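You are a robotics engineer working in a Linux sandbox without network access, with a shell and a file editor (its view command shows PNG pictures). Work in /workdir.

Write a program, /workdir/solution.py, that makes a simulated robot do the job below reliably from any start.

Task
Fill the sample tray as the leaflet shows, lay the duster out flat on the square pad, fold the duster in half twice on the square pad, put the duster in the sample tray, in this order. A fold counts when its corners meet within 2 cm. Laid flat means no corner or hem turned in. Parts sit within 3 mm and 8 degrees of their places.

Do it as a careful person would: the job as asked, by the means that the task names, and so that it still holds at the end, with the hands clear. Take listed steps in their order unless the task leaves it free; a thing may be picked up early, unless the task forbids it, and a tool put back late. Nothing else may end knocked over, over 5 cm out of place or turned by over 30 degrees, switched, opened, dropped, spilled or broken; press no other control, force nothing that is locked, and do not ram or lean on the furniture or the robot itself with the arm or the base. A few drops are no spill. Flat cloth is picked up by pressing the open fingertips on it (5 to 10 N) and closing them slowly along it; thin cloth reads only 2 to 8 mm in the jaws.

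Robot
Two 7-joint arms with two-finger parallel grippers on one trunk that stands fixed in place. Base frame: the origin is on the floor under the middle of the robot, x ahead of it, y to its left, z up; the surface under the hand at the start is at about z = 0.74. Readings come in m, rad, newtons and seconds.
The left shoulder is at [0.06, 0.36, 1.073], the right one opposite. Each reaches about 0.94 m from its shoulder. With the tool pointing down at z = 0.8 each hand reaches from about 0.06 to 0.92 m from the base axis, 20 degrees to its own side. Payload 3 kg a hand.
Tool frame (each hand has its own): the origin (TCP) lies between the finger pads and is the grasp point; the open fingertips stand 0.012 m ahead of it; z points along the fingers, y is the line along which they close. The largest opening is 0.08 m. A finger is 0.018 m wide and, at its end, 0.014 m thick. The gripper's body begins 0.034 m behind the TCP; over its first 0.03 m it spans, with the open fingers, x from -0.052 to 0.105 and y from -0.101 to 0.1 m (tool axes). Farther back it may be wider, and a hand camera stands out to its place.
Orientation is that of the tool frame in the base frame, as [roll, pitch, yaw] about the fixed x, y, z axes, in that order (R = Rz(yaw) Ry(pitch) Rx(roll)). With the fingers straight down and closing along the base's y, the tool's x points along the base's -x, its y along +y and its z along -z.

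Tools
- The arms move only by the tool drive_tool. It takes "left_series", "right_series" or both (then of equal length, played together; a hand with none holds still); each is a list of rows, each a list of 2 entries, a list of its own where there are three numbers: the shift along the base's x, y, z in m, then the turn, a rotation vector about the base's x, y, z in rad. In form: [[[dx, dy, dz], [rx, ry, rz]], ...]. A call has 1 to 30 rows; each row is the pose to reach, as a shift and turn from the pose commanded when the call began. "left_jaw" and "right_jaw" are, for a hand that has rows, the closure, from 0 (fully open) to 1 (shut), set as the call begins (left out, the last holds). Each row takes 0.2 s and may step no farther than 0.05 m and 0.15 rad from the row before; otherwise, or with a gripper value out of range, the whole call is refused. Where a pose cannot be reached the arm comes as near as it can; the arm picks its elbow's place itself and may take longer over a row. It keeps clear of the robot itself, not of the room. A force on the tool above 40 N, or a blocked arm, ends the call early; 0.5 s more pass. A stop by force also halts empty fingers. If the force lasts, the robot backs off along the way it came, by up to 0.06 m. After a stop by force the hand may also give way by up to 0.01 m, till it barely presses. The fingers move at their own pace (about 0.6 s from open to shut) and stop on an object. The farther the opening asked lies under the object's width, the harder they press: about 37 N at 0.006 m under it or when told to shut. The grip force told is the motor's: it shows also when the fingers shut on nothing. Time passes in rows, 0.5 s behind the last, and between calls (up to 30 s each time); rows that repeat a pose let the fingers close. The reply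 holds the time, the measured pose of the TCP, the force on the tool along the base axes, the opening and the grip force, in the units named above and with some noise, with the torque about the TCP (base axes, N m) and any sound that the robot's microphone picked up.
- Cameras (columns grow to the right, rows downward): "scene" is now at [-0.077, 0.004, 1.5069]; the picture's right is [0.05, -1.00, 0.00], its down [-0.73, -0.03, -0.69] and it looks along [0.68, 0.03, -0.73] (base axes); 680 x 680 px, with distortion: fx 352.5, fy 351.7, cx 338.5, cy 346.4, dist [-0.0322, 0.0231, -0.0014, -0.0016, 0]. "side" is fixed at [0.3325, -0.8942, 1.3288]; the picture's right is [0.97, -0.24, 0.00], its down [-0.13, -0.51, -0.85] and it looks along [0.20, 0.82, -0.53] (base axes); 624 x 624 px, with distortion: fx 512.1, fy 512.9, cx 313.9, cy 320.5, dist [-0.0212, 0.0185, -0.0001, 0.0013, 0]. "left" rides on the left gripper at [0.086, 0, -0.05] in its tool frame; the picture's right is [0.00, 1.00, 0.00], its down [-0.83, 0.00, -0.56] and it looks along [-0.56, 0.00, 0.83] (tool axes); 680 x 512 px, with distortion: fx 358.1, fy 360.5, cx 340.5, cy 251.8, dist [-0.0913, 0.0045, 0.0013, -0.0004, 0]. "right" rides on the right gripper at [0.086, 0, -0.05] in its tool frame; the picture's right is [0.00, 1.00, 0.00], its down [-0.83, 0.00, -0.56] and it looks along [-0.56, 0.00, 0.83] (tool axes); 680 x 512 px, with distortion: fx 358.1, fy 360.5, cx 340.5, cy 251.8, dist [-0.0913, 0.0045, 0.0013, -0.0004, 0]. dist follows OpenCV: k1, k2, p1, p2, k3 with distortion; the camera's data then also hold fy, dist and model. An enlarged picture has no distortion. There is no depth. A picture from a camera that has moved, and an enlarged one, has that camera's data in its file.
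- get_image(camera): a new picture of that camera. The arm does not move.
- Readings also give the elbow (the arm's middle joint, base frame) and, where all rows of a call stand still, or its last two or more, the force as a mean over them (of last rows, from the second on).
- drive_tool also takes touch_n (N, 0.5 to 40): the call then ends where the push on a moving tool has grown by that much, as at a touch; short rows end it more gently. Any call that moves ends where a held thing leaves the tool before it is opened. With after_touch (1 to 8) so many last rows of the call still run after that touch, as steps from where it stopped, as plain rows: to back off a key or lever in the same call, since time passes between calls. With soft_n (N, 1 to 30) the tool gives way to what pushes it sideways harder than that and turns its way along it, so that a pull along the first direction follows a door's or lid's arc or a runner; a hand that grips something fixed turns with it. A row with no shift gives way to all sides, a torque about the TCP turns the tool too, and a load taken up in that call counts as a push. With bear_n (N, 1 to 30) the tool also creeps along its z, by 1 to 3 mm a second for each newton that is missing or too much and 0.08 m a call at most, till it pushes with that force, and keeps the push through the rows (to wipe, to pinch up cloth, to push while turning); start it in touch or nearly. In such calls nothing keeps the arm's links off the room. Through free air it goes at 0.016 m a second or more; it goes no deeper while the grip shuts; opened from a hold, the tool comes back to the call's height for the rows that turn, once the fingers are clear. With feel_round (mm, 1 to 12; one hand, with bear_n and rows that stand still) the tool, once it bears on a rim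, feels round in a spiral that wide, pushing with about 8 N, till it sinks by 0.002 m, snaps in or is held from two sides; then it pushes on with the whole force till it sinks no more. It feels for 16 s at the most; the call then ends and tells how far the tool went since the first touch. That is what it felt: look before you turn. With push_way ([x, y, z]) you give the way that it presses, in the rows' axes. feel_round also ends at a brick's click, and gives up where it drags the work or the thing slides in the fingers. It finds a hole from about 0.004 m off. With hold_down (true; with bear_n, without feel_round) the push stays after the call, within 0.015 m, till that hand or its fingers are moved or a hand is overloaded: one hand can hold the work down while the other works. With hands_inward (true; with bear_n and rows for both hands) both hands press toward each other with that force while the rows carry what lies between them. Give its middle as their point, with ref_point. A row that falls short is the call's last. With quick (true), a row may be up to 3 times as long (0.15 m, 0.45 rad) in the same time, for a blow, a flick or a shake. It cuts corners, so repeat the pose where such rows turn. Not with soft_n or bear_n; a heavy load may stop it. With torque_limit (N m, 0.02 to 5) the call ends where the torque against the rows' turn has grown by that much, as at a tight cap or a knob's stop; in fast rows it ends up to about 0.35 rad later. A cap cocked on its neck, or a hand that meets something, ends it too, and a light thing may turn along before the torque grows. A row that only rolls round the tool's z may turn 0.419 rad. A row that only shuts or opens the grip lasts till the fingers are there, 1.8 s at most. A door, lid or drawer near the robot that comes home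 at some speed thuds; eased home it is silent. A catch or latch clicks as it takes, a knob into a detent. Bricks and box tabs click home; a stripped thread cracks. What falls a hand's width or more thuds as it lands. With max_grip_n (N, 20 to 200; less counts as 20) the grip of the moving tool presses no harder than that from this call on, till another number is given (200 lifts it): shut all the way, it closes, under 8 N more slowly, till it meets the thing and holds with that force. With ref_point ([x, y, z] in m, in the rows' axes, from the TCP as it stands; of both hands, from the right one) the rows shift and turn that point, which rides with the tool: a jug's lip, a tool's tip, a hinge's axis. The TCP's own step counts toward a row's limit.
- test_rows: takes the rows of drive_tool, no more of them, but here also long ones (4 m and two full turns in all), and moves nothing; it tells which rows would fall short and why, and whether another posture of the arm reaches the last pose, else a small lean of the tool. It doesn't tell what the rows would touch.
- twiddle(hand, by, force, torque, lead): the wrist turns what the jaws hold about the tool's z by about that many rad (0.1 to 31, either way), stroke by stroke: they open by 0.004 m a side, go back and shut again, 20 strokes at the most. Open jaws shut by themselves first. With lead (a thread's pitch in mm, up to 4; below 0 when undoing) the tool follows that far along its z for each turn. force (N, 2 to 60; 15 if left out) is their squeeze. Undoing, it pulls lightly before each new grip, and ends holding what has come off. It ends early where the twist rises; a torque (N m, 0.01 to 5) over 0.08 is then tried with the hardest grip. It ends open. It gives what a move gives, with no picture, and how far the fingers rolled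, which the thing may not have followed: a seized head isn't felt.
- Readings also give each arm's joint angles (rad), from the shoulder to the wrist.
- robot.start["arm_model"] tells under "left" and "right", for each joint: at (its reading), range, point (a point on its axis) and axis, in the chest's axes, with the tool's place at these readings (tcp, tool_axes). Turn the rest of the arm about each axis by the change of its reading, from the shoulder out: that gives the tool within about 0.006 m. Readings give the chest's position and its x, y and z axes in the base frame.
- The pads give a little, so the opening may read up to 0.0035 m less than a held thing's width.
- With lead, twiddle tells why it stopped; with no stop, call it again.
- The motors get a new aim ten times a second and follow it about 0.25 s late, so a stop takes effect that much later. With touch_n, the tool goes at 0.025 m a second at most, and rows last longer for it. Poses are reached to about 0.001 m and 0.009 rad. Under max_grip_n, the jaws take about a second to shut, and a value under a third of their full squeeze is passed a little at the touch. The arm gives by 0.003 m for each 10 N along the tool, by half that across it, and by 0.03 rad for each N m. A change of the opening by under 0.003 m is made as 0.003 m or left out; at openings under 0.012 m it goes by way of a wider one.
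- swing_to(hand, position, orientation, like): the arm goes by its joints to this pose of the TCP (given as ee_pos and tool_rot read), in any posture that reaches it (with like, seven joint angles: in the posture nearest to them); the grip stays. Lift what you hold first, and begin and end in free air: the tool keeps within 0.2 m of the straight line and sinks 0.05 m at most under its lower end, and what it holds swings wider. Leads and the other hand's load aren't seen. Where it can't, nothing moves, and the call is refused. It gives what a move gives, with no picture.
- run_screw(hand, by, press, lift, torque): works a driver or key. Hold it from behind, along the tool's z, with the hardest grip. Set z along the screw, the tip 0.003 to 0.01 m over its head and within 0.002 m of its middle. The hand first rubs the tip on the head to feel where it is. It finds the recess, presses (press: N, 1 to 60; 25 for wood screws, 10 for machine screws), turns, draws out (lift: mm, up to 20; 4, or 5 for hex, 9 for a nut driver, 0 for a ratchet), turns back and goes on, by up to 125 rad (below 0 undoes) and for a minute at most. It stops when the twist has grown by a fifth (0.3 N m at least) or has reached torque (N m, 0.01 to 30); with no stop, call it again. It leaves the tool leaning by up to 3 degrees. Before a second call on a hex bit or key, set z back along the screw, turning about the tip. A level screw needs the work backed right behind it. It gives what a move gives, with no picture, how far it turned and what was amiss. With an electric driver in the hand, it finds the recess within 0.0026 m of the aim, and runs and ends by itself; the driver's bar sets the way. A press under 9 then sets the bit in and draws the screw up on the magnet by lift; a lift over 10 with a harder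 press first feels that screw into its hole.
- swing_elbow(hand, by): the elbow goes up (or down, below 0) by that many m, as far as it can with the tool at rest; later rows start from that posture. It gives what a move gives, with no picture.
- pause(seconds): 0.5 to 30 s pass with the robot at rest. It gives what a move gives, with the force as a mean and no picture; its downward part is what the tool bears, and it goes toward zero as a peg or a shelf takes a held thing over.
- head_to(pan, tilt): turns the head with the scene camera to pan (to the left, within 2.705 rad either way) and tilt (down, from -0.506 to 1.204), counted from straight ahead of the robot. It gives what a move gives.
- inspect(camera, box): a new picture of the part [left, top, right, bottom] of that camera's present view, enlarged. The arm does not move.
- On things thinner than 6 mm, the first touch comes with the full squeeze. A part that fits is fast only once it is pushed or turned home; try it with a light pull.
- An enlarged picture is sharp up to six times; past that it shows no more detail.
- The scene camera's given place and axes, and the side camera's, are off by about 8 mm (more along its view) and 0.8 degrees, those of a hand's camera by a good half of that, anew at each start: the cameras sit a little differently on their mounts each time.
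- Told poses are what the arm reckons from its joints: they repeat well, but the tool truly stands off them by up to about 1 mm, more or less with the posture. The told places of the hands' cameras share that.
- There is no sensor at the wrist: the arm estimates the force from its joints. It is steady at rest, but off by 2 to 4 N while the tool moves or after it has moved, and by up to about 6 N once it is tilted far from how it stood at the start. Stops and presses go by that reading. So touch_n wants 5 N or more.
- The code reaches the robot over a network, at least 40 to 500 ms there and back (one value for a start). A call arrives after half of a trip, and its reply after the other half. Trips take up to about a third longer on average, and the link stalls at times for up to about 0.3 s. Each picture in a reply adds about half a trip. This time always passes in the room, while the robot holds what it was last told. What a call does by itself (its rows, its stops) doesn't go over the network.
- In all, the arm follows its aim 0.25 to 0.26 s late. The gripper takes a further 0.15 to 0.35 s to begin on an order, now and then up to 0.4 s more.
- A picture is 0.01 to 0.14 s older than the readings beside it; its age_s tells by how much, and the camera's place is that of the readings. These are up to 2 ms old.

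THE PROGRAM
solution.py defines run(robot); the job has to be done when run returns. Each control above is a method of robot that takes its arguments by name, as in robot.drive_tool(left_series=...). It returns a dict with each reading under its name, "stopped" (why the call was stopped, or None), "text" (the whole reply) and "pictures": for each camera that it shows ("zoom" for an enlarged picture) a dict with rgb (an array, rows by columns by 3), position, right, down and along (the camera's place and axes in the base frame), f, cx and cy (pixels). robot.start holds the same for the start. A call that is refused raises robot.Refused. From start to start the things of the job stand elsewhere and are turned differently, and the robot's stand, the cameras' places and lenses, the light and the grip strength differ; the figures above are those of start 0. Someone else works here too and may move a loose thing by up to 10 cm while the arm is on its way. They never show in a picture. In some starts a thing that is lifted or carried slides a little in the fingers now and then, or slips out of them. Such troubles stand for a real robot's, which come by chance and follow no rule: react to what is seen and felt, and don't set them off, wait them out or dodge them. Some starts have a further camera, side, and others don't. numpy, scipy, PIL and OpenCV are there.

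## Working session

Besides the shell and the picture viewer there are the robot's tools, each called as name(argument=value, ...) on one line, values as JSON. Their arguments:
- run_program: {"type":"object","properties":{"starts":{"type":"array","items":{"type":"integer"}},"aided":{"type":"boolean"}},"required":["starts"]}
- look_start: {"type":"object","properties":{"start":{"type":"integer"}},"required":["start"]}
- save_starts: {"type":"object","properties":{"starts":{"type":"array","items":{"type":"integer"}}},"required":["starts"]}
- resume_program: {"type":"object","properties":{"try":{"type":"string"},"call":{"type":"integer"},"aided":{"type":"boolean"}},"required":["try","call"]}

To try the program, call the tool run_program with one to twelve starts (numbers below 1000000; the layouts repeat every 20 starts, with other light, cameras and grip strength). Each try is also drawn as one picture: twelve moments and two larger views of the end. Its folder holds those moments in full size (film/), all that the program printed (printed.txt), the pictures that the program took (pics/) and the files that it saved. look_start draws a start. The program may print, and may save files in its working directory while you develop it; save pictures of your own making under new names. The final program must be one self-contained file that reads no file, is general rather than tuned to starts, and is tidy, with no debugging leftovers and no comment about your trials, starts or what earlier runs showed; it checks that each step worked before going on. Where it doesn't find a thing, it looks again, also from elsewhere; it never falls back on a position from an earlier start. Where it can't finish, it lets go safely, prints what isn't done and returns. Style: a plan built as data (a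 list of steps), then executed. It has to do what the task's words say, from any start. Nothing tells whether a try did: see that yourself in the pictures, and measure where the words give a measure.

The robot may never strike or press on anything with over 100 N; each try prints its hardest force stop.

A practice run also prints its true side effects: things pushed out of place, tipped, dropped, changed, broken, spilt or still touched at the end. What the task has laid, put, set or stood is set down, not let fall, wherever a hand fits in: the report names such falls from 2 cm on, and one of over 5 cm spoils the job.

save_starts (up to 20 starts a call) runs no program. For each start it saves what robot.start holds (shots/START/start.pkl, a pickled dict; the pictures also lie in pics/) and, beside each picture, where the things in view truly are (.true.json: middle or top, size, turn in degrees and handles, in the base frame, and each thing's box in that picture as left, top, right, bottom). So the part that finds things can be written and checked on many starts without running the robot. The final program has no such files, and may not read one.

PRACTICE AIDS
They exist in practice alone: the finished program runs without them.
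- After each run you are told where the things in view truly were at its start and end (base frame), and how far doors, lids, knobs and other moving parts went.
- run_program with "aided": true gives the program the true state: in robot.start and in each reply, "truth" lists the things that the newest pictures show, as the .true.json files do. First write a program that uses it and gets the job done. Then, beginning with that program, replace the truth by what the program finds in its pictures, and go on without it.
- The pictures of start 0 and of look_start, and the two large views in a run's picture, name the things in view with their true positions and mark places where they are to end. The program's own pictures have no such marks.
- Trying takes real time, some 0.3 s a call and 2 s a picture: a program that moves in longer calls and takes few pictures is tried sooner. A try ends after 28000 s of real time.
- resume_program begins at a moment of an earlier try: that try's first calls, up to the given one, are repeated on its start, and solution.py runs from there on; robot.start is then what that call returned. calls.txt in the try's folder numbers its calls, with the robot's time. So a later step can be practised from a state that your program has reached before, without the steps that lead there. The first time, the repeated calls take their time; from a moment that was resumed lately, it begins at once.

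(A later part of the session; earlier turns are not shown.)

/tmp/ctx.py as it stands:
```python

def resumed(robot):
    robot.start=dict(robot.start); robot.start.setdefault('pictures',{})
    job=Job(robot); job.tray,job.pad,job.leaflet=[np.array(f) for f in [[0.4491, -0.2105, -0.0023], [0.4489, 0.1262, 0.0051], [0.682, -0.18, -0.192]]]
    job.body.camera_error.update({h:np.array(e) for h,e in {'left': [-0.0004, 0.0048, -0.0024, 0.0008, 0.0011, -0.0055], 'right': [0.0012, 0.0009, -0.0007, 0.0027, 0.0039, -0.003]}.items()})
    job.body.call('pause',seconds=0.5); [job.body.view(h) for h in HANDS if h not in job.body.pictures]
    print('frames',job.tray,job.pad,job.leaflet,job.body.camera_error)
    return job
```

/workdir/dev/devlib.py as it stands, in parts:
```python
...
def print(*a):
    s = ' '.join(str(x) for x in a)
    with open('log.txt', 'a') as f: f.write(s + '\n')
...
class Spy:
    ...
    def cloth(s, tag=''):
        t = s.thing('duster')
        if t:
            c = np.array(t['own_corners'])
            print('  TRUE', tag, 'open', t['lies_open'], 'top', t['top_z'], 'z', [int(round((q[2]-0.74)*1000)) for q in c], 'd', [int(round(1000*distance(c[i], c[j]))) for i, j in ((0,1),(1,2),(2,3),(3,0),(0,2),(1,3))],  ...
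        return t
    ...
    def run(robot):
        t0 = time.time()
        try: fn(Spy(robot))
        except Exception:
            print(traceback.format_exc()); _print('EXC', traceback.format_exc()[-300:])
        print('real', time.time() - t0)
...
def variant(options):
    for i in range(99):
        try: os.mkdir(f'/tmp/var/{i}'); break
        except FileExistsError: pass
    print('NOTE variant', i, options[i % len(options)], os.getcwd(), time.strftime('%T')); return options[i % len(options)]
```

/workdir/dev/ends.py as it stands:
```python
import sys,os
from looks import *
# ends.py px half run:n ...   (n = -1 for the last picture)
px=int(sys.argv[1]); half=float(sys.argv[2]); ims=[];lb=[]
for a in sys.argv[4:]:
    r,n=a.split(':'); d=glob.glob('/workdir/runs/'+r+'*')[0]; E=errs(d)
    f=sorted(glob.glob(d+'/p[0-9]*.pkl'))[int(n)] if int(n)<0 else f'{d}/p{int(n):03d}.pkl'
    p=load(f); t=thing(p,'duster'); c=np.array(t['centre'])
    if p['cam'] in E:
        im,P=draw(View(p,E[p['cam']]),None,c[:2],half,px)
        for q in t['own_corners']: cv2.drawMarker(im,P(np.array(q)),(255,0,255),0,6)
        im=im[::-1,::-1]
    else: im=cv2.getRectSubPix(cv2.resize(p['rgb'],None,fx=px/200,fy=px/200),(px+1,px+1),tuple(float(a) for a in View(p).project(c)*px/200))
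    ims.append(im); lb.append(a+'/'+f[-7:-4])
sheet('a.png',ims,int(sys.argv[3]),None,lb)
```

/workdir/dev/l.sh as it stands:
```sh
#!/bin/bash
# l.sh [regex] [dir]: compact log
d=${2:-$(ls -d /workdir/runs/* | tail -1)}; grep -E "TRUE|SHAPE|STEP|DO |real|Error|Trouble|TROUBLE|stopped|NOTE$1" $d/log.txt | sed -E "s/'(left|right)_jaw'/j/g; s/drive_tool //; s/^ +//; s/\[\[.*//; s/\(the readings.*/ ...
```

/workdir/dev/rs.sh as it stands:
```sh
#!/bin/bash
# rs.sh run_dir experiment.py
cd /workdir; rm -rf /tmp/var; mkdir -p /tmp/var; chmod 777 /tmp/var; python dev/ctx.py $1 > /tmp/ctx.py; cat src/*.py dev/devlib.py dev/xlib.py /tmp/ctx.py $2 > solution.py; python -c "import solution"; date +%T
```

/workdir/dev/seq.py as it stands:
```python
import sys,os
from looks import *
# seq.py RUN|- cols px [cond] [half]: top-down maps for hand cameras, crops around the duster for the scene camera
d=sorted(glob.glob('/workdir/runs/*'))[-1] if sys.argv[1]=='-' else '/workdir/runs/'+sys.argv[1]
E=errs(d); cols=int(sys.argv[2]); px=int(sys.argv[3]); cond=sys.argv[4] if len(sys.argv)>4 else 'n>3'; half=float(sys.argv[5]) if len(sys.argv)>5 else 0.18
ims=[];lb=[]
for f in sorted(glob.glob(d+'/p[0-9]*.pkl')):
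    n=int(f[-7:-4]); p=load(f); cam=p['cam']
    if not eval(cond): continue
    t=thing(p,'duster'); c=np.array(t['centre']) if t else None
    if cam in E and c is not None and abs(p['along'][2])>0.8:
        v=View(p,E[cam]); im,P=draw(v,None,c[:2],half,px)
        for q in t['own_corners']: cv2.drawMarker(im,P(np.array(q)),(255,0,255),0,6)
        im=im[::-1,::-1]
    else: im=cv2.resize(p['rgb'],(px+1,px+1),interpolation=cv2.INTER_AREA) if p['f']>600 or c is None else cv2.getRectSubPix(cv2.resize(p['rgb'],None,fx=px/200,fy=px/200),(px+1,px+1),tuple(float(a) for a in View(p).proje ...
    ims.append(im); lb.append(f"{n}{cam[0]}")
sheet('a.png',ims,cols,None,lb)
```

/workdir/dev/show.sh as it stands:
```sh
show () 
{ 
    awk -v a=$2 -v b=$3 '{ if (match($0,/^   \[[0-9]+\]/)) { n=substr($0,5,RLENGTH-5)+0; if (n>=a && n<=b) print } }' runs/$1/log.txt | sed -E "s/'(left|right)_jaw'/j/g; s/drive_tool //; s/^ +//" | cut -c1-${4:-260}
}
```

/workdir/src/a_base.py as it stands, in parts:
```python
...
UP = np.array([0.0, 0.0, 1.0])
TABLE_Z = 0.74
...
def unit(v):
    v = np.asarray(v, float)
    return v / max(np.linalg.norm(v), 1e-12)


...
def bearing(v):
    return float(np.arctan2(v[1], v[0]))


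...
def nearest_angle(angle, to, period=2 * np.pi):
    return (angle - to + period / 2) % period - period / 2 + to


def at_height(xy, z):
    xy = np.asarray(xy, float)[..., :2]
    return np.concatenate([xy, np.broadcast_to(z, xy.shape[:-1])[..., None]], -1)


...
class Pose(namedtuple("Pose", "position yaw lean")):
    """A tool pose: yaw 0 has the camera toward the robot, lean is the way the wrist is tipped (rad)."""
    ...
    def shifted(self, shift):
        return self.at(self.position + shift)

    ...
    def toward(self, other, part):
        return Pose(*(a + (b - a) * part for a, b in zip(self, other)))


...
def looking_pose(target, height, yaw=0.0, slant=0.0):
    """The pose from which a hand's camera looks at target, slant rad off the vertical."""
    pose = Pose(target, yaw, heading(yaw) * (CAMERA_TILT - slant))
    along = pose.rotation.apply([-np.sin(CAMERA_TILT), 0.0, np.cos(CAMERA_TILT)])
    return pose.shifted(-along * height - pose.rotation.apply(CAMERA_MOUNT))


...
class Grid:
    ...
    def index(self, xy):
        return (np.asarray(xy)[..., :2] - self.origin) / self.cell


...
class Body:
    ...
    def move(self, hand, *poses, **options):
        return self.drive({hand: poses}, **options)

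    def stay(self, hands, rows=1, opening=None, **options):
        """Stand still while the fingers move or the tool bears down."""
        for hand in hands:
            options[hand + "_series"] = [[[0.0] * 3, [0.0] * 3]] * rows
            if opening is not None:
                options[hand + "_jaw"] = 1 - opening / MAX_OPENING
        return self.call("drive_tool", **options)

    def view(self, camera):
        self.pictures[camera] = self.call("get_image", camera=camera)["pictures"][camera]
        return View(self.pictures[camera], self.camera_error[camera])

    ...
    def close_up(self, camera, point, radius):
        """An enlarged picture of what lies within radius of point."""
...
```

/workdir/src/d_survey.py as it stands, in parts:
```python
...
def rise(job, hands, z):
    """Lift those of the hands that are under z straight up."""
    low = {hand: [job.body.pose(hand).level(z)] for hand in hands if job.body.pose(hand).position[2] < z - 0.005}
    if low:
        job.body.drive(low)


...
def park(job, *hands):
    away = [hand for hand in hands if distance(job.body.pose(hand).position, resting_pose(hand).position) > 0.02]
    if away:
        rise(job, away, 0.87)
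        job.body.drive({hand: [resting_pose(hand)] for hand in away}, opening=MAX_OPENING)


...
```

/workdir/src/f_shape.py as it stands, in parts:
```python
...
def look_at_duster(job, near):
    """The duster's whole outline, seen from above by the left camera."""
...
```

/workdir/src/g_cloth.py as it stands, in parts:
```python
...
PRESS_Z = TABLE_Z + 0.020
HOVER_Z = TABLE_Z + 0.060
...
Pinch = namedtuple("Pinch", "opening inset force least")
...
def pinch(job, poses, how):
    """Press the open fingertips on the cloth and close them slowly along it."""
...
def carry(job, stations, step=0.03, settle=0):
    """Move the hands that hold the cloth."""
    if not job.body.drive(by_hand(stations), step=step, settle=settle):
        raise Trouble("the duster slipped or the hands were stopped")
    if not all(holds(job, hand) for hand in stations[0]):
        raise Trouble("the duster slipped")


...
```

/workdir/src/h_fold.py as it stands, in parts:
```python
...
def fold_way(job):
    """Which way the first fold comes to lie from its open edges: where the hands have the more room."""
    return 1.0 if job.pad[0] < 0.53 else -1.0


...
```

```bash
cd /workdir; for d in runs/029_*; do echo "== $d"; W=170 dev/l.sh "|Laying" $d | sed -E 's/ \[ ?0\.[0-9 .-]+\]$//' | awk '/^SHAPE/{next}{print}' | sed -E 's/TRUE  open/| T/; s/top [0-9.]+ //; s/ (Lx|Rx)[0-9]+ .*stopped/ STOP/' | grep -v touch_n| awk '/^STEP fold_once/{f=1} f{print; next} /^DO/{printf "%s; ",$2; next} /\| T/{printf "(%s) ",$3; next} {print}'; done
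```

```text
== runs/029_start0
STEP lay_flat 22
(0.36) trail; (0.58) lay; (0.92) comb_lengthwise; (0.95) (0.96) comb_sideways; (0.96) (0.95) brush_lengthwise; (0.96) brush_sideways; (0.97) comb_sideways; (0.98) (0.96) lay; (0.91) comb_lengthwise; (0.97) (0.99) comb_sideways; (0.97) (0.99) STEP fold_once 175
TRUE released open 0.51 z [20, 5, 3, 19] d [18, 264, 25, 253, 259, 260] 
| T 0.51 z [15, 4, 3, 14] d [12, 263, 11, 259, 260, 262] 
STEP turn_strip 193
[197] t=344.5 {'bear_n': 4} Lx16 [0.7067, 0.2284, 0.7577] F[0.1, -0.3, 1.5] o=0.0798/0.0 Rx16 [0.4739, 0.215, 0.757] F[-0.3, -0.3, 4.5] o=0.0795/0.2 the right wrist leant
[198] t=345.1 {} STOP in row 1 (left hand): the 
[199] t=345.9 {} STOP in row 2 (left hand): the ar
| T 0.51 z [15, 4, 3, 14] d [12, 264, 12, 258, 261, 262] 
STEP fold_twice 201
[205] t=356.4 {'bear_n': 20, j: 1.0, j: 1.0} Lx2 [0.4648, 0.2673, 0.7579] F[-0.7, -0.3, -0.4] o=0.0233/4.2 Rx2 [0.4736, 0.1605, 0.758] F[0.6, 2.1, 0.4] o=0.0037/36.6 stop
| T 0.49 z [10, 3, 3, 14] d [7, 252, 12, 251, 254, 250] 
[216] t=371.6 {'bear_n': 20, j: 1.0, j: 1.0} Lx2 [0.4593, 0.2664, 0.7571] F[0.9, -0.1, 1.9] o=0.0281/0.1 Rx2 [0.4712, 0.162, 0.7581] F[0.8, 1.1, 3.0] o=0.0036/37.4 stoppe
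| T 0.5 z [11, 3, 3, 15] d [9, 254, 13, 252, 255, 251] 
[227] t=387.6 {'bear_n': 20, j: 1.0, j: 1.0} Lx2 [0.4471, 0.2654, 0.7576] F[-1.3, 0.9, -0.4] o=0.0221/3.8 Rx2 [0.4592, 0.1623, 0.7581] F[1.6, 2.1, 1.4] o=0.0043/13.7 stop
| T 0.49 z [7, 3, 3, 15] d [5, 253, 13, 254, 256, 251] 
TROUBLE fold_twice the corners do not meet
STEP turn_packet 234
| T 0.5 z [4, 1, 3, 15] d [5, 254, 13, 255, 258, 251] 
TROUBLE turn_packet the folds came apart
STEP stow 242
TROUBLE stow the duster cannot be pinched where it lies
real 986.7830951213837
== runs/029_start10
STEP lay_flat 22
(0.35) trail; (0.57) lay; (0.85) comb_lengthwise; (0.92) (0.93) comb_sideways; (0.97) brush_lengthwise; (0.97) brush_sideways; (0.97) (0.98) STEP fold_once 115
TRUE released open 0.51 z [8, 12, 3, 3] d [254, 13, 262, 10, 253, 263] 
| T 0.51 z [5, 5, 3, 3] d [259, 5, 263, 7, 256, 266] 
STEP turn_strip 133
| T 0.52 z [5, 6, 3, 3] d [262, 5, 265, 6, 259, 268] 
STEP fold_twice 141
[145] t=273.7 {'bear_n': 20, j: 1.0, j: 1.0} Lx2 [0.3342, 0.174, 0.7578] F[-0.1, -1.2, 1.5] o=0.0025/43.3 Rx2 [0.3376, 0.0665, 0.7587] F[0.6, -0.1, 1.5] o=0.002/43.3 stop
| T 0.49 z [5, 5, 3, 3] d [253, 8, 264, 6, 258, 259] 
| T 0.49 z [6, 5, 7, 3] d [255, 8, 260, 7, 255, 260] 
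| T 0.49 z [6, 5, 7, 3] d [255, 8, 260, 7, 255, 260] 
TROUBLE fold_twice the corners do not meet
STEP turn_packet 169
| T 0.49 z [6, 17, 18, 3] d [249, 3, 253, 6, 249, 254] 
TROUBLE turn_packet the folds came apart
STEP stow 177
TROUBLE stow the duster cannot be pinched where it lies
real 809.2110722064972
== runs/029_start11
STEP lay_flat 22
(0.39) trail; (0.47) trail; (0.34) trail; (0.27) lay; (0.44) trail; (0.41) trail; (0.44) trail; (0.36) lay; (0.68) lay; (0.92) comb_lengthwise; (0.95) (0.96) comb_sideways; (0.97) (0.98) STEP fold_once 227
TROUBLE fold_once the pinch did not take the cloth
real 1500.5169432163239
== runs/029_start3
STEP lay_flat 22
(0.34) trail; (0.54) lay; (0.81) lay; (0.96) comb_lengthwise; (0.96) (0.98) comb_sideways; (0.97) (0.98) brush_lengthwise; (0.98) comb_lengthwise; (0.98) (0.98) brush_sideways; (0.98) lay; (0.97) comb_lengthwise; (0.97) (0.99) comb_sideways; (0.98) (0.99) brush_lengthwise; (0.99) comb_lengthwise; (0.99) (1.0) brush_lengthwise; (0.99) trail; (0.77) (0.79) comb_lengthwise; (0.85) TROUBLE lay_flat it will not lie flat
real 1150.1637666225433
== runs/029_start5
STEP lay_flat 22
(0.39) trail; [31] t=53.2 {'bear_n': 9, j: 1.0} STOP in row 2 (left hand): the force on the tool passed its limit at 40 N
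(0.42) lay; (0.78) lay; (0.94) comb_lengthwise; (0.97) (0.97) STEP fold_once 89
TROUBLE fold_once the pinch did not take the cloth
real 538.3599433898926
== runs/029_start7
STEP lay_flat 22
(0.45) trail; (0.4) lay; (0.55) lay; (0.44) trail; (0.52) lay; Laying the duster out: the hands cannot get down to the duster
(0.52) lay; Laying the duster out: the hands cannot get down to the duster
(0.52) lay; Laying the duster out: the hands cannot get down to the duster
(0.52) trail; (0.53) lay; (0.93) comb_lengthwise; (0.95) (0.96) STEP fold_once 157
TRUE released open 0.47 z [4, 8, 8, 6] d [264, 33, 252, 50, 262, 259] 
| T 0.46 z [4, 8, 7, 6] d [264, 31, 252, 51, 263, 258] 
STEP turn_strip 175
[179] t=339.9 {'bear_n': 4} Lx27 [0.7636, 0.1382, 0.7593] F[-0.5, -0.2, -0.1] o=0.0798/0.3 Rx27 [0.5241, 0.1074, 0.7574] F[0.7, -1.1, 1.4] o=0.0798/0.0 the right wrist le
[180] t=340.6 {} STOP in row 1 (left hand): t
[181] t=341.3 {} STOP in row 1 (left hand): th
| T 0.47 z [4, 8, 8, 6] d [267, 39, 254, 52, 268, 261] 
STEP fold_twice 183
| T 0.45 z [3, 8, 8, 7] d [245, 41, 250, 53, 250, 254] 
TROUBLE fold_twice the corners do not meet
STEP turn_packet 194
| T 0.46 z [1, 8, 9, 5] d [254, 42, 250, 47, 258, 253] 
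TROUBLE turn_packet the folds came apart
STEP stow 202
TROUBLE stow the duster cannot be pinched where it lies
real 1094.053095817566
```

```bash
cd /workdir/dev; cat > rel.py <<'E'
import sys,re,glob,numpy as np
# rel.py run...: corner offsets (mm) after the fold_once step, relative to the mean of the corners that meet
for d in sys.argv[1:]:
  for d in sorted(glob.glob('/workdir/runs/'+d)):
    L=open(d+'/log.txt').read().split('\n'); on=any('NOTE variant' in l for l in L); prev=None; print('==',d.split('/')[-1],*[l[13:].split(' /')[0] for l in L if 'NOTE variant' in l])
    for l in L:
        if l.startswith('STEP'):
            on=on or 'fold' in l; step=l.split()[1]
            if 'fold_once' in l and prev: print('  flat',prev)
        if 'TROUBLE' in l or 'passed its limit' in l and on: print('  ',l.strip()[:60], 'STOP' if 'limit' in l else '')
        if l.strip().startswith('TRUE'):
            c=np.array(eval(l[l.index('[['):]))*1000; tag=l.split()[1] if l.split()[1]!='open' else ''
            z=c[:,2]-740; D=np.linalg.norm(c[:,None]-c[None],axis=-1); H=np.linalg.norm(c[:,None,:2]-c[None,:,:2],axis=-1)
            if H.max()<120: s=f'P h{H.max():.0f} d{D.max():.0f} '+' '.join('(%d,%d,%d)'%(*(c[i,:2]-c[:,:2].mean(0)).round(),round(z[i])) for i in range(4))
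            elif H.max()<320:
                j=1 if H[0,1]<H[0,3] else 3; k=4-j
                s='S '+' '.join('(%d,%d,z%d/%d)'%(*(c[a,:2]-c[b,:2]).round(),round(z[a]),round(z[b])) for a,b in ((0,j),(k,2)))+f' len {H[0,k]:.0f},{H[j,2]:.0f}'
            else: s='F sides '+' '.join('%.0f'%H[i,(i+1)%4] for i in range(4))+f' diag {H[0,2]:.0f} {H[1,3]:.0f}'
            prev=s
            if on: print('  ',tag,s)
E
python rel.py '037_*'; grep -n "BAY_\|TRAY_HALF\|TRAY_FLOOR" ../src/c_things.py | head
```

```text
== 037_start0
  flat F sides 264 257 255 261 diag 370 363
    S (-10,-18,z17/13) (9,-18,z12/3) len 259,259
    P h18 d25 (4,0,3) (-6,4,3) (0,8,7) (3,-10,21)
    P h20 d22 (1,-2,3) (-7,5,3) (-3,6,3) (8,-8,12)
    P h34 d35 (-3,6,6) (-7,8,7) (-3,5,11) (13,-20,10)
    P h35 d35 (-4,6,6) (-8,8,7) (-4,6,10) (14,-19,10)
== 037_start1
  flat F sides 259 261 263 257 diag 376 359
    S (-5,15,z10/3) (-14,17,z4/10) len 262,264
    P h45 d46 (-17,3,8) (6,-28,10) (10,17,3) (1,8,3)
    P h44 d44 (-16,2,6) (4,-26,6) (11,17,3) (0,7,3)
    P h40 d41 (-14,-10,17) (-2,-9,13) (12,20,8) (4,0,10)
    P h40 d41 (-14,-10,15) (-5,-9,12) (13,20,6) (5,0,10)
== 037_start10
  flat F sides 264 265 265 257 diag 370 373
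    S (-3,3,z3/20) (3,-1,z3/11) len 268,264
    P h16 d26 (2,6,9) (-2,0,8) (-8,-6,3) (6,1,24)
    P h15 d24 (2,6,8) (-1,0,7) (-7,-6,3) (6,1,22)
    P h27 d33 (3,2,12) (0,1,12) (-5,12,6) (2,-14,25)
    P h25 d31 (3,1,12) (0,0,11) (-5,11,6) (1,-13,24)
== 037_start11
  flat F sides 265 253 262 259 diag 366 368
    S (7,-2,z3/15) (1,4,z3/18) len 267,261
    P h14 d26 (4,2,15) (-2,6,13) (-6,-3,26) (6,-5,3)
    P h13 d19 (2,2,10) (-4,6,9) (-2,-2,21) (4,-4,3)
    P h16 d23 (5,2,16) (-4,4,15) (-4,-10,22) (4,4,6)
    P h15 d22 (4,2,15) (-4,4,14) (-4,-9,22) (3,4,6)
== 037_start3
   TROUBLE lay_flat the duster cannot be seen whole 
== 037_start5
  flat F sides 266 261 267 260 diag 375 371
    S (5,4,z3/6) (2,5,z4/9) len 267,268
   [195] t=364.2 drive_tool {'bear_n': 12, 'left_jaw': 1.0} Lx3 STOP
    P h35 d36 (17,15,3) (-6,-8,7) (-10,-8,5) (-2,1,9)
    P h35 d35 (15,16,3) (-4,-8,5) (-9,-8,4) (-1,0,7)
   TROUBLE fold_twice the corners do not meet 
    P h31 d31 (17,9,10) (-4,-4,10) (-7,8,7) (-6,-12,11)
    P h33 d33 (17,10,10) (-4,-4,10) (-6,8,8) (-7,-12,11)
== 037_start7
  flat F sides 264 263 258 263 diag 373 368
    S (-6,12,z5/11) (2,6,z7/8) len 265,259
    P h14 d17 (-1,7,12) (-3,4,4) (3,-3,5) (0,-7,16)
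    P h14 d17 (-2,7,10) (-3,3,4) (3,-3,4) (3,-6,17)
    P h24 d26 (-2,7,15) (-2,5,9) (0,3,8) (4,-16,23)
    P h24 d25 (-3,7,14) (-3,5,8) (0,3,7) (6,-15,19)
== 037_start9
  flat F sides 265 268 258 264 diag 374 372
    S (8,-5,z4/10) (-6,-5,z3/17) len 267,268
    P h34 d34 (7,16,3) (-13,-12,5) (4,-4,30) (2,2,16)
    P h42 d42 (10,20,3) (-12,-16,4) (1,-4,19) (2,-2,7)
   TROUBLE fold_twice the corners do not meet 
    P h47 d50 (5,26,6) (-14,-4,8) (1,-22,22) (7,0,13)
   TROUBLE stow it does not lie folded in the bay 
18:TRAY_HALF = np.array([0.168, 0.135])
19:BAY_MIDDLE, BAY_HALF = np.array([0.0665, 0.0]), np.array([0.0965, 0.130])
20:TRAY_FLOOR_Z, TRAY_PLATE_Z, TRAY_WALL_Z = TABLE_Z + 0.005, TABLE_Z + 0.012, TABLE_Z + 0.028
```

```bash
cd /workdir/dev; python ends.py 440 0.15 3 037_start0:416 037_start1:373 037_start9:103 && cp ../view/a.png ../view/b.png && python ends.py 330 0.1 4 037_start1:393 037_start9:123 037_start10:146 037_start10:165 037_start0:436 037_start0:455 037_start7:264 037_start5:211; python -c "
import cv2,numpy as np
a=cv2.imread('/workdir/view/a.png');b=cv2.imread('/workdir/view/b.png');w=min(a.shape[1],b.shape[1]);cv2.imwrite('/workdir/view/a.png',np.vstack([b[:,:w],a[:,:w]]))"
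```

```text
Traceback (most recent call last):
  File "/workdir/dev/ends.py", line 8, in <module>
    p=load(f); t=thing(p,'duster'); c=np.array(t['centre'])
  File "/workdir/dev/ld.py", line 9, in load
    p=pickle.load(open(f,'rb')); p['rgb']=cv2.imdecode(p['rgb'],1); return p
                  ~~~~^^^^^^^^
FileNotFoundError: [Errno 2] No such file or directory: '/workdir/runs/037_start11/p373.pkl'
```

View /workdir/view/a.png

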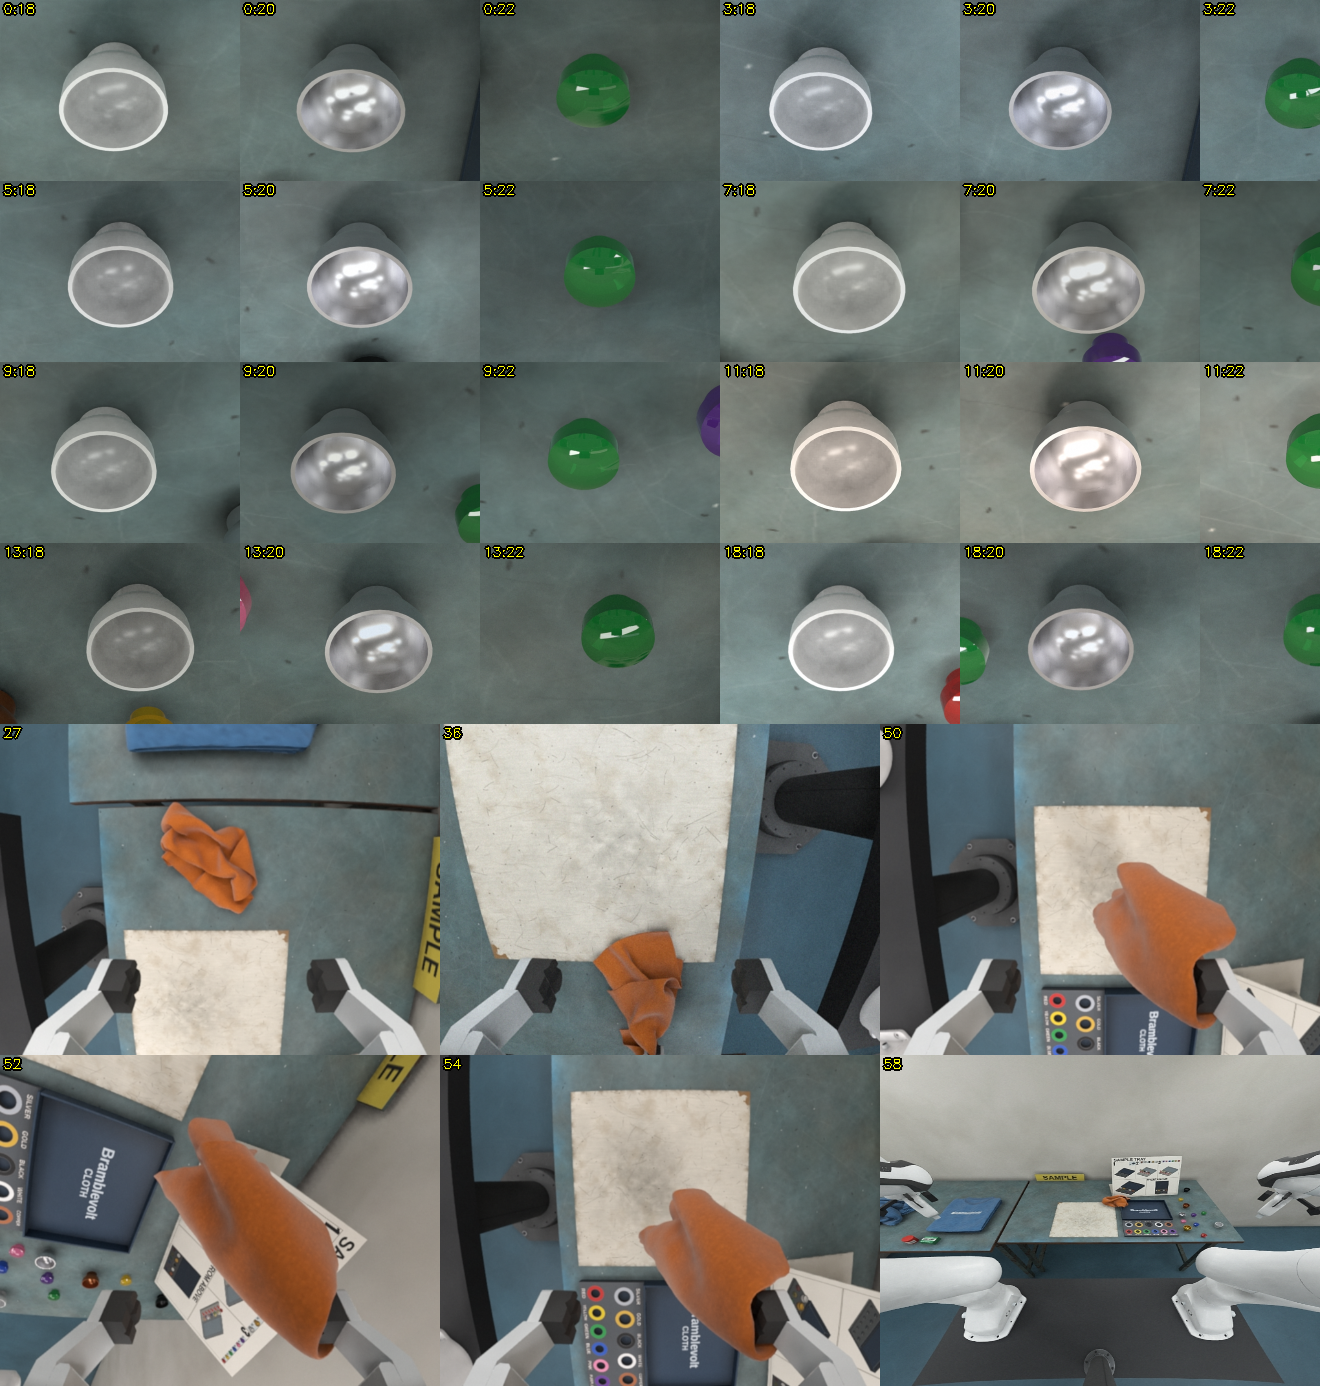

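```bash
cd /workdir/dev; sed -i "s|d=glob.glob('/workdir/runs/'+r+'\*')\[0\]|d=sorted(glob.glob('/workdir/runs/'+r+'*'),key=len)[0]|" ends.py; python ends.py 400 0.15 3 037_start0:416 037_start1:373 037_start9:103 && cp ../view/a.png ../view/b.png && python ends.py 300 0.1 4 037_start1:393 037_start9:123 037_start10:146 037_start10:165 037_start0:436 037_start0:455 037_start7:264 037_start5:211 && python -c "
import cv2,numpy as np
a=cv2.imread('/workdir/view/a.png');b=cv2.imread('/workdir/view/b.png');w=min(a.shape[1],b.shape[1]);cv2.imwrite('/workdir/view/a.png',np.vstack([b[:,:w],a[:,:w]]))"
```

```text
(no output)
```

View /workdir/view/a.png

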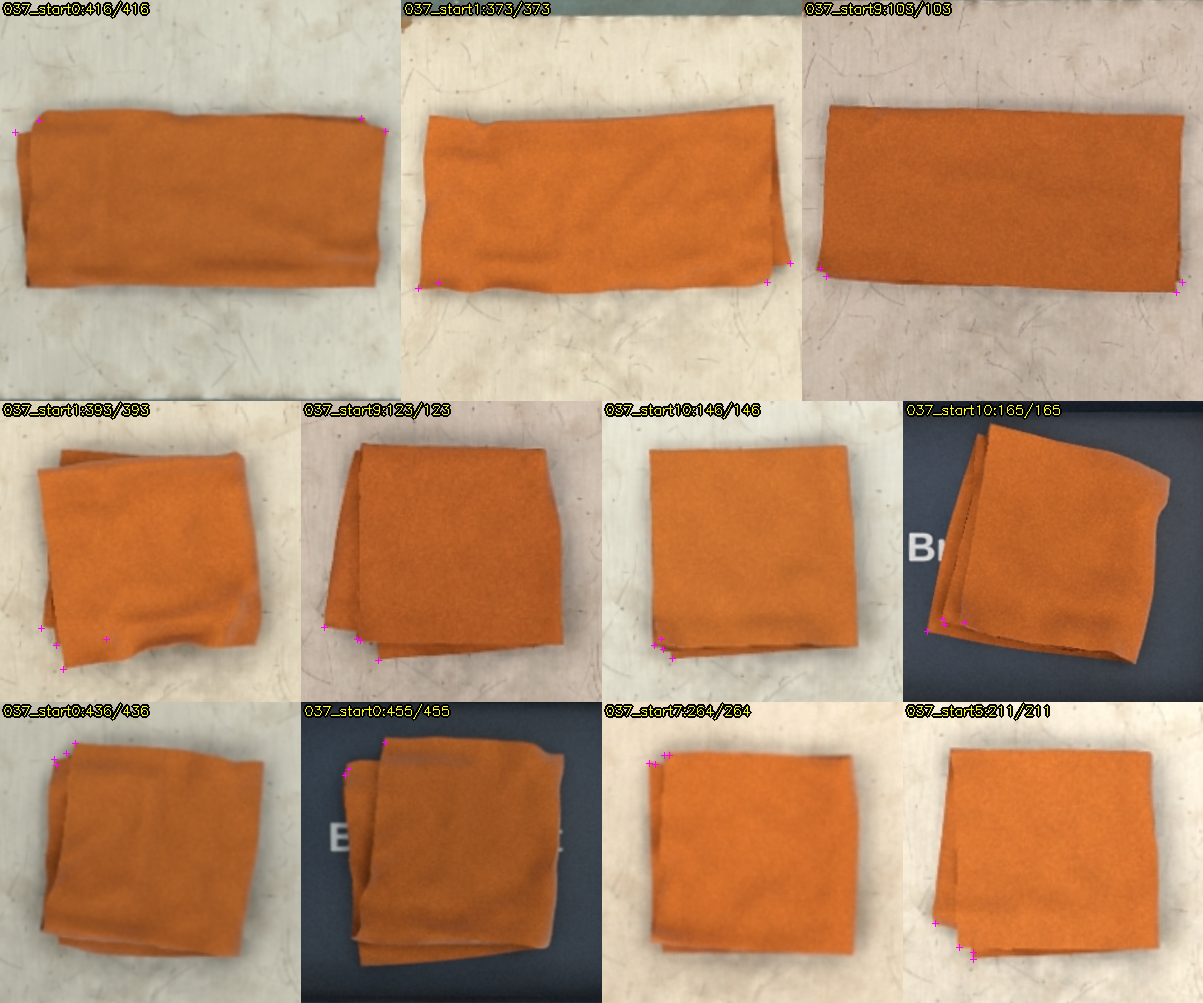

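```bash
cd /workdir; grep -E "AHEAD" runs/029_start{0,10,7}/log.txt; . dev/show.sh; show 029_start7 157 170 230; grep -B1 "STEP fold_once" runs/029_start7/log.txt | head -1; grep -A30 "STEP fold_once" runs/029_start7/log.txt | grep TRUE; cat dev/ctx.py; grep -n "def clearance" -A22 src/e_parts.py
```

```text
runs/029_start0/log.txt:  AHEAD right [-5. -1.]
runs/029_start0/log.txt:  AHEAD left [-2. -4.]
runs/029_start10/log.txt:  AHEAD right [-5. -6.]
runs/029_start10/log.txt:  AHEAD left [ 1. -6.]
runs/029_start7/log.txt:  AHEAD right [7. 2.]
runs/029_start7/log.txt:  AHEAD left [-10.   2.]
[157] t=299.6 get_image {'camera': 'left'}
[158] t=302.9 {j: 0.65, j: 0.65} Lx9 [0.4956, 0.2438, 0.8008] F[0.3, -0.1, 0.5] o=0.0278/0.0 Rx9 [0.5062, 0.0101, 0.8003] F[-0.1, -0.4, 0.6] o=0.0283/0.1
[159] t=304.9 {} Lx3 [0.4959, 0.2458, 0.7604] F[-0.1, -0.6, -0.1] o=0.0278/0.3 Rx3 [0.5056, 0.0102, 0.7599] F[-0.6, -1.4, 1.8] o=0.0283/0.1
[160] t=306.2 {'bear_n': 7} Lx4 [0.4959, 0.2457, 0.7556] F[-0.9, -0.1, 5.8] o=0.0281/0.0 Rx4 [0.5056, 0.0107, 0.756] F[-1.1, -0.4, 4.1] o=0.0283/0.1
[161] t=307.6 {'bear_n': 7, j: 1.0, j: 1.0} Lx2 [0.4969, 0.2458, 0.7556] F[0.2, -1.6, 8.2] o=0.0021/32.0 Rx2 [0.5058, 0.011, 0.756] F[0.4, 0.9, 6.5] o=0.0021/32.0
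[162] t=308.8 {j: 1.0, j: 1.0} Lx3 [0.4958, 0.2458, 0.7648] F[-0.2, -1.8, 0.0] o=0.0021/31.9 Rx3 [0.5055, 0.011, 0.7654] F[0.7, 0.0, 0.1] o=0.0018/32.2
[163] t=311.0 {} Lx8 [0.6666, 0.2406, 0.8218] F[-1.2, -2.1, 0.7] o=0.0021/31.8 Rx8 [0.6741, 0.0046, 0.822] F[0.3, 0.7, 0.4] o=0.0021/31.9
[164] t=311.0 get_image {'camera': 'right'}
[165] t=311.0 get_image {'camera': 'left'}
[166] t=312.8 {} Lx5 [0.7144, 0.2395, 0.7632] F[0.6, -2.0, 1.1] o=0.0021/32.2 Rx5 [0.7373, 0.0046, 0.7629] F[-0.7, 2.2, 2.5] o=0.0021/31.8
[167] t=314.6 {j: 0.6, j: 0.6} Lx2 [0.7144, 0.2392, 0.7633] F[0.1, -1.6, 1.3] o=0.0322/0.0 Rx2 [0.7372, 0.0047, 0.7629] F[-0.9, 0.2, 1.9] o=0.032/0.0
[168] t=316.1 {} Lx1 [0.7144, 0.2392, 0.7996] F[-1.2, 0.0, 1.1] o=0.0322/0.1 Rx1 [0.7381, 0.0042, 0.7989] F[1.4, -1.8, 1.4] o=0.032/0.0
[169] t=317.5 {j: 1.0, j: 1.0} Lx1 [0.6902, 0.2397, 0.8001] F[0.4, 0.0, -0.6] o=0.0/23.7 Rx1 [0.7127, 0.0026, 0.8006] F[0.9, -0.7, 0.6] o=0.0/24.9
[170] t=320.3 {} Lx7 [0.7229, 0.2418, 0.7616] F[-0.7, -2.4, -0.4] o=0.0/23.6 Rx7 [0.7459, 0.0044, 0.762] F[-0.1, -0.2, 0.4] o=0.0/25.2
  TRUE  open 0.96 top 0.753 z [4, 8, 3, 3] d [261, 264, 261, 263, 381, 361] [[0.761, -0.009, 0.744], [0.752, 0.252, 0.748], [0.488, 0.257, 0.743], [0.498, -0.004, 0.743]]
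  TRUE released open 0.47 top 0.759 z [4, 8, 8, 6] d [264, 33, 252, 50, 262, 259] [[0.771, -0.007, 0.744], [0.734, 0.254, 0.748], [0.702, 0.246, 0.748], [0.721, -0.005, 0.746]]
  TRUE  open 0.46 top 0.756 z [4, 8, 7, 6] d [264, 31, 252, 51, 263, 258] [[0.771, -0.008, 0.744], [0.735, 0.253, 0.748], [0.705, 0.247, 0.747], [0.72, -0.005, 0.746]]
import sys,re
for l in open(f'/workdir/runs/{sys.argv[1]}/log.txt'):
    if l.startswith('frames'):
        fr=[[float(x) for x in v.split()] for v in re.findall(r"\[([^\]]*)\]",l)[:3]]
        E={h:[float(x) for x in v.split(',')] for h,v in re.findall(r"'(left|right)': array\(\[([^\]]*)\]",l)}
        print(f'''
def resumed(robot):
    robot.start=dict(robot.start); robot.start.setdefault('pictures',{{}})
    job=Job(robot); job.tray,job.pad,job.leaflet=[np.array(f) for f in {fr}]
    job.body.camera_error.update({{h:np.array(e) for h,e in {E}.items()}})
    job.body.call('pause',seconds=0.5); [job.body.view(h) for h in HANDS if h not in job.body.pictures]
    print('frames',job.tray,job.pad,job.leaflet,job.body.camera_error)
    return job
''')
        break
97:def clearance(job, pose, opening, handled):
98-    """The least gap between the hand and the table, the tray, the leaflet and the parts it does not handle."""
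99-    points = pose.position + pose.rotation.apply(hand_points(opening))
100-    z = points[:, 2]
101-    standing = [(place, part.kind, TABLE_Z) for part, place in job.loose.items() if part != handled]
102-    standing += [(placed(part.hole, job.tray), part.kind, TRAY_FLOOR_Z) for part in job.seated]
103-    gaps = [z - TABLE_Z, leaflet_gap(job, points) - 0.005,
104-            np.maximum(box_gap(job.tray, TRAY_HALF, points), z - TRAY_PLATE_Z + 0.004),
105-            np.maximum(box_gap(bay_frame(job), BAY_HALF + 0.005, points), z - TRAY_WALL_Z)]
106-    gaps += [np.maximum(np.linalg.norm(points[:, :2] - place, axis=1) - kind.radius, z - floor - kind.height)
107-             for place, kind, floor in standing]
108-    return float(np.min(gaps))
109-
110-
111-def holding_poses(job, part, place, floor, opening, most=0.8):
112-    """For each tilt of the hand, the roomiest pose in reach that holds a part standing at place, with its merit."""
113-    best = {}
114-    for tilt, turn in product((t for t in np.arange(-16, 17) * 0.05 if abs(t) < most + 0.01), np.radians(np.arange(-180, 181, 15))):
115-        yaw = job.tray[2] + np.pi / 2 + turn
116-        pose = Pose(at_height(place, floor + part.kind.grip), yaw, heading(yaw) * tilt)
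117-        if in_reach("right", pose) and in_reach("right", pose.shifted(UP * LIFT)):
118-            gap = clearance(job, pose, opening, part)
119-            merit = min(gap, 0.004) - 0.006 * abs(tilt) - 0.0008 * abs(turn)
```

```bash
cd /workdir; cat > dev/xlib.py <<'E'
def arc(start, end, height, parts):
    return [{hand: start[hand].toward(end[hand], (part + (1 - np.cos(np.pi * part)) / 2) / 2)
             .shifted(UP * height * np.sin(np.pi * part)) for hand in start} for part in parts]
def peek(job, point, tag='', r=0.09, cam='scene'):
    job.body.pictures.setdefault(cam, None) or job.body.view(cam)
    job.body.close_up(cam, at_height(point, 0.76), r); job.body.robot.cloth(tag)
E
cat > dev/x.py <<'E'
@dev
def run(robot):
    job=resumed(robot); b=job.body
    op,inset,force,dip,margin=variant([(0.046,0.016,12,0.05,0.05),(0.06,0.023,10,0.05,0.05),(0.036,0.011,10,0.08,0.05)])
    shape=look_at_duster(job,job.pad[:2])
    w=fold_way(job); T=np.array([t.place for t in shape.tips])
    ro,rc,lo,lc=(T[0],T[1],T[3],T[2]) if w>0 else (T[1],T[0],T[2],T[3])
    a=ro+unit(rc-ro)*margin; z=lo+unit(lc-lo)*margin; ahead=unit(z-a)
    watch=looking_pose(at_height(z-ahead*0.03,0.76),0.27,np.pi/2-0.9*w,0.9)
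    hand='left'
    pose=Pose(at_height(a+ahead*inset,PRESS_Z+0.002),nearest_angle(bearing(rc-ro),0,np.pi),-ahead*dip)
    park(job,'right')
    pinch(job,{hand:pose},Pinch(op,inset,force,0.0008))
    peek(job,a,'pinched',0.06,'left')
    flap=inset+op/2-0.003
    end=Pose(at_height(z-ahead*flap,TABLE_Z+0.032),nearest_angle(bearing(lc-lo),0,np.pi),ahead*0.35)
    carry(job,arc({hand:b.pose(hand)},{hand:end},0.075,np.arange(1,11)/10),step=0.03,settle=1)
    peek(job,z,'landed',0.06,'left')
    b.stay([hand],2,opening=0.03)
    peek(job,z,'opened',0.06,'left')
    b.move(hand,Pose(at_height(end.position[:2]+ahead*0.015,TABLE_Z+0.027),end.yaw),Pose(at_height(z+ahead*0.012,TABLE_Z+0.026),end.yaw),step=0.008)
    peek(job,z,'swept',0.06,'left')
    b.stay([hand],6,bear_n=6); rise(job,[hand],HOVER_Z)
    peek(job,z,'pressed',0.06,'left')
    look_at_duster(job,job.pad[:2])
E
dev/rs.sh 037_start10 dev/x.py
```

```text
22:36:48
```

resume_program(try="037_start10", call=126, aided=true)

```text
start 10: the program ran to its end; ended at 285 s after 23 calls; force stops 1, the hardest at 40 N; side effects: none; picture: runs/038_start10/film.png
truly, at the start (base frame, m): gold sample reflector middle [0.471, -0.571, 0.754], turned 68.0 degrees; white sample reflector middle [0.452, -0.386, 0.754], turned -6.0 degrees; silver sample reflector middle [0.486, -0.483, 0.754], turned -15.0 degrees; brown sample reflector middle [0.573, -0.569, 0.754], turned -80.0 degrees; black sample reflector middle [0.526, -0.41, 0.754], turned 75.0 degrees; blue sample lens middle [0.393, -0.5, 0.751], turned -168.0 degrees; pink sample lens middle [0.712, -0.486, 0.751], turned -154.0 degrees; red sample lens middle [0.284, -0.575, 0.751], turned 152.0 degrees; purple sample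 lens middle [0.621, -0.484, 0.751], turned -177.0 degrees; yellow sample lens middle [0.309, -0.458, 0.751], turned -21.0 degrees; green sample lens middle [0.378, -0.438, 0.751], turned 17.0 degrees; duster middle [0.503, 0.403, 0.757], its own corners [[0.461, 0.494, 0.741], [0.445, 0.395, 0.741], [0.584, 0.317, 0.741], [0.595, 0.478, 0.741]], 35% lying open; square pad top [0.45, 0.125, 0.742], turned -90.0 degrees; sample tray top [0.517, -0.21, 0.745], turned -90.0 degrees; sample tray middle [0.45, -0.21, 0.754], turned -90.0 degrees; sample tray leaflet middle [0.782, -0.198, 0.873], turned -101.0 degrees
truly, at the end (base frame, m): gold sample reflector middle [0.471, -0.571, 0.754], turned 68.0 degrees; white sample reflector middle [0.452, -0.386, 0.754], turned -6.0 degrees; silver sample reflector middle [0.486, -0.483, 0.754], turned -15.0 degrees; brown sample reflector middle [0.573, -0.569, 0.754], turned -80.0 degrees; black sample reflector middle [0.526, -0.41, 0.754], turned 75.0 degrees; blue sample lens middle [0.393, -0.5, 0.751], turned -168.0 degrees; red sample lens middle [0.284, -0.575, 0.751], turned 152.0 degrees; purple sample lens middle [0.621, -0.484, 0.751], turned -177.0 degrees; yellow sample lens middle [0.309, -0.458, 0.751], turned -21.0 degrees; green sample lens middle [0.378, -0.438, 0.751], turned 17.0 degrees; duster middle [0.464, 0.191, 0.746], its own corners [[0.399, 0.244, 0.743], [0.41, 0.264, 0.752], [0.405, 0.27, 0.743], [0.399, 0.243, 0.746]], 27% lying open; square pad top [0.45, 0.125, 0.742], turned -90.0 degrees; sample tray top [0.517, -0.21, 0.745], turned -90.0 degrees; sample tray middle [0.45, -0.21, 0.754], turned -90.0 degrees; sample tray leaflet middle [0.782, -0.198, 0.873], turned -101.0 degrees
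```

```bash
cd /workdir; ls runs | tail -2; python dev/rel.py 038_start10; . dev/show.sh; show 038_start10 1 30 200 | grep -v "inspect\|get_image"; cd dev; python seq.py 038_start10 5 260 "n>3" 0.1
```

```text
037_start9
038_start10
== 038_start10 0 (0.046, 0.016, 12, 0.05, 0.05)
    S (-3,3,z3/20) (3,-1,z3/11) len 268,264
   pinched S (-4,4,z3/20) (10,1,z3/29) len 259,255
   landed P h53 d55 (-8,21,3) (16,-26,11) (-2,-11,47) (-6,17,18)
   opened P h41 d44 (-4,8,3) (6,-27,26) (1,14,41) (-3,5,13)
   swept P h27 d28 (-4,-11,3) (7,8,13) (1,15,4) (-4,-12,7)
   pressed P h28 d28 (-4,-11,3) (7,9,12) (2,15,3) (-4,-12,6)
    P h28 d28 (-4,-11,3) (7,9,12) (2,15,3) (-4,-12,6)
[1] t=255.5 pause {'seconds': 0.5}
[3] t=256.6 {j: 0.0, j: 0.0} Lx1 [0.4493, 0.0679, 1.1023] F[0.1, -0.2, 0.9] o=0.08/0.0 Rx1 [0.4201, -0.2942, 0.9507] F[-1.0, -2.2, -1.0] o=0.0798/0.1
[5] t=259.3 {j: 0.0} Rx8 [0.3798, -0.6004, 1.0296] F[1.6, -0.2, -1.4] o=0.0798/0.0
[6] t=262.8 {j: 0.425} Lx14 [0.4485, 0.0082, 0.8065] F[-1.0, -0.1, 1.6] o=0.046/0.1
[7] t=264.2 {} Lx4 [0.4484, 0.0101, 0.7623] F[-1.1, -0.3, 1.4] o=0.046/0.0
[8] t=266.3 {'bear_n': 12} Lx7 [0.4481, 0.0103, 0.7551] F[-3.8, 2.2, 11.7] o=0.0458/0.0
[9] t=268.5 {'bear_n': 12, j: 1.0} Lx3 [0.4491, 0.0101, 0.7551] F[-1.8, 0.9, 11.4] o=0.0095/34.3
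[10] t=269.7 {j: 1.0} Lx3 [0.4483, 0.0108, 0.7622] F[-1.7, -0.5, -1.1] o=0.0075/25.6
[12] t=272.8 {} Lx11 [0.4511, 0.2231, 0.7725] F[-1.4, -0.8, 1.3] o=0.0075/26.4
[14] t=274.5 {j: 0.625} Lx2 [0.4511, 0.2231, 0.7725] F[-1.3, -0.9, 1.5] o=0.0296/0.0
[16] t=277.1 {} Lx8 [0.4505, 0.2711, 0.7655] F[-0.1, -1.5, 1.0] o=0.0296/0.2
[18] t=279.2 {'bear_n': 6} Lx6 [0.4504, 0.2706, 0.7603] F[-0.4, -0.4, 1.2] o=0.0296/0.1
[19] t=280.1 {} Lx1 [0.4505, 0.2711, 0.7991] F[-1.1, 0.2, -0.2] o=0.0296/0.1
[21] t=281.1 {} Lx1 [0.4506, 0.2709, 0.8206] F[-1.0, -1.4, -1.2] o=0.0296/0.1
[22] t=284.7 {j: 0.0, j: 0.0} Lx14 [0.4494, 0.0674, 1.1027] F[-1.0, -0.1, -0.6] o=0.0798/0.1 Rx14 [0.4198, -0.2934, 0.95] F[-1.4, -0.9, -0.7] o=0.0798/0.1
```

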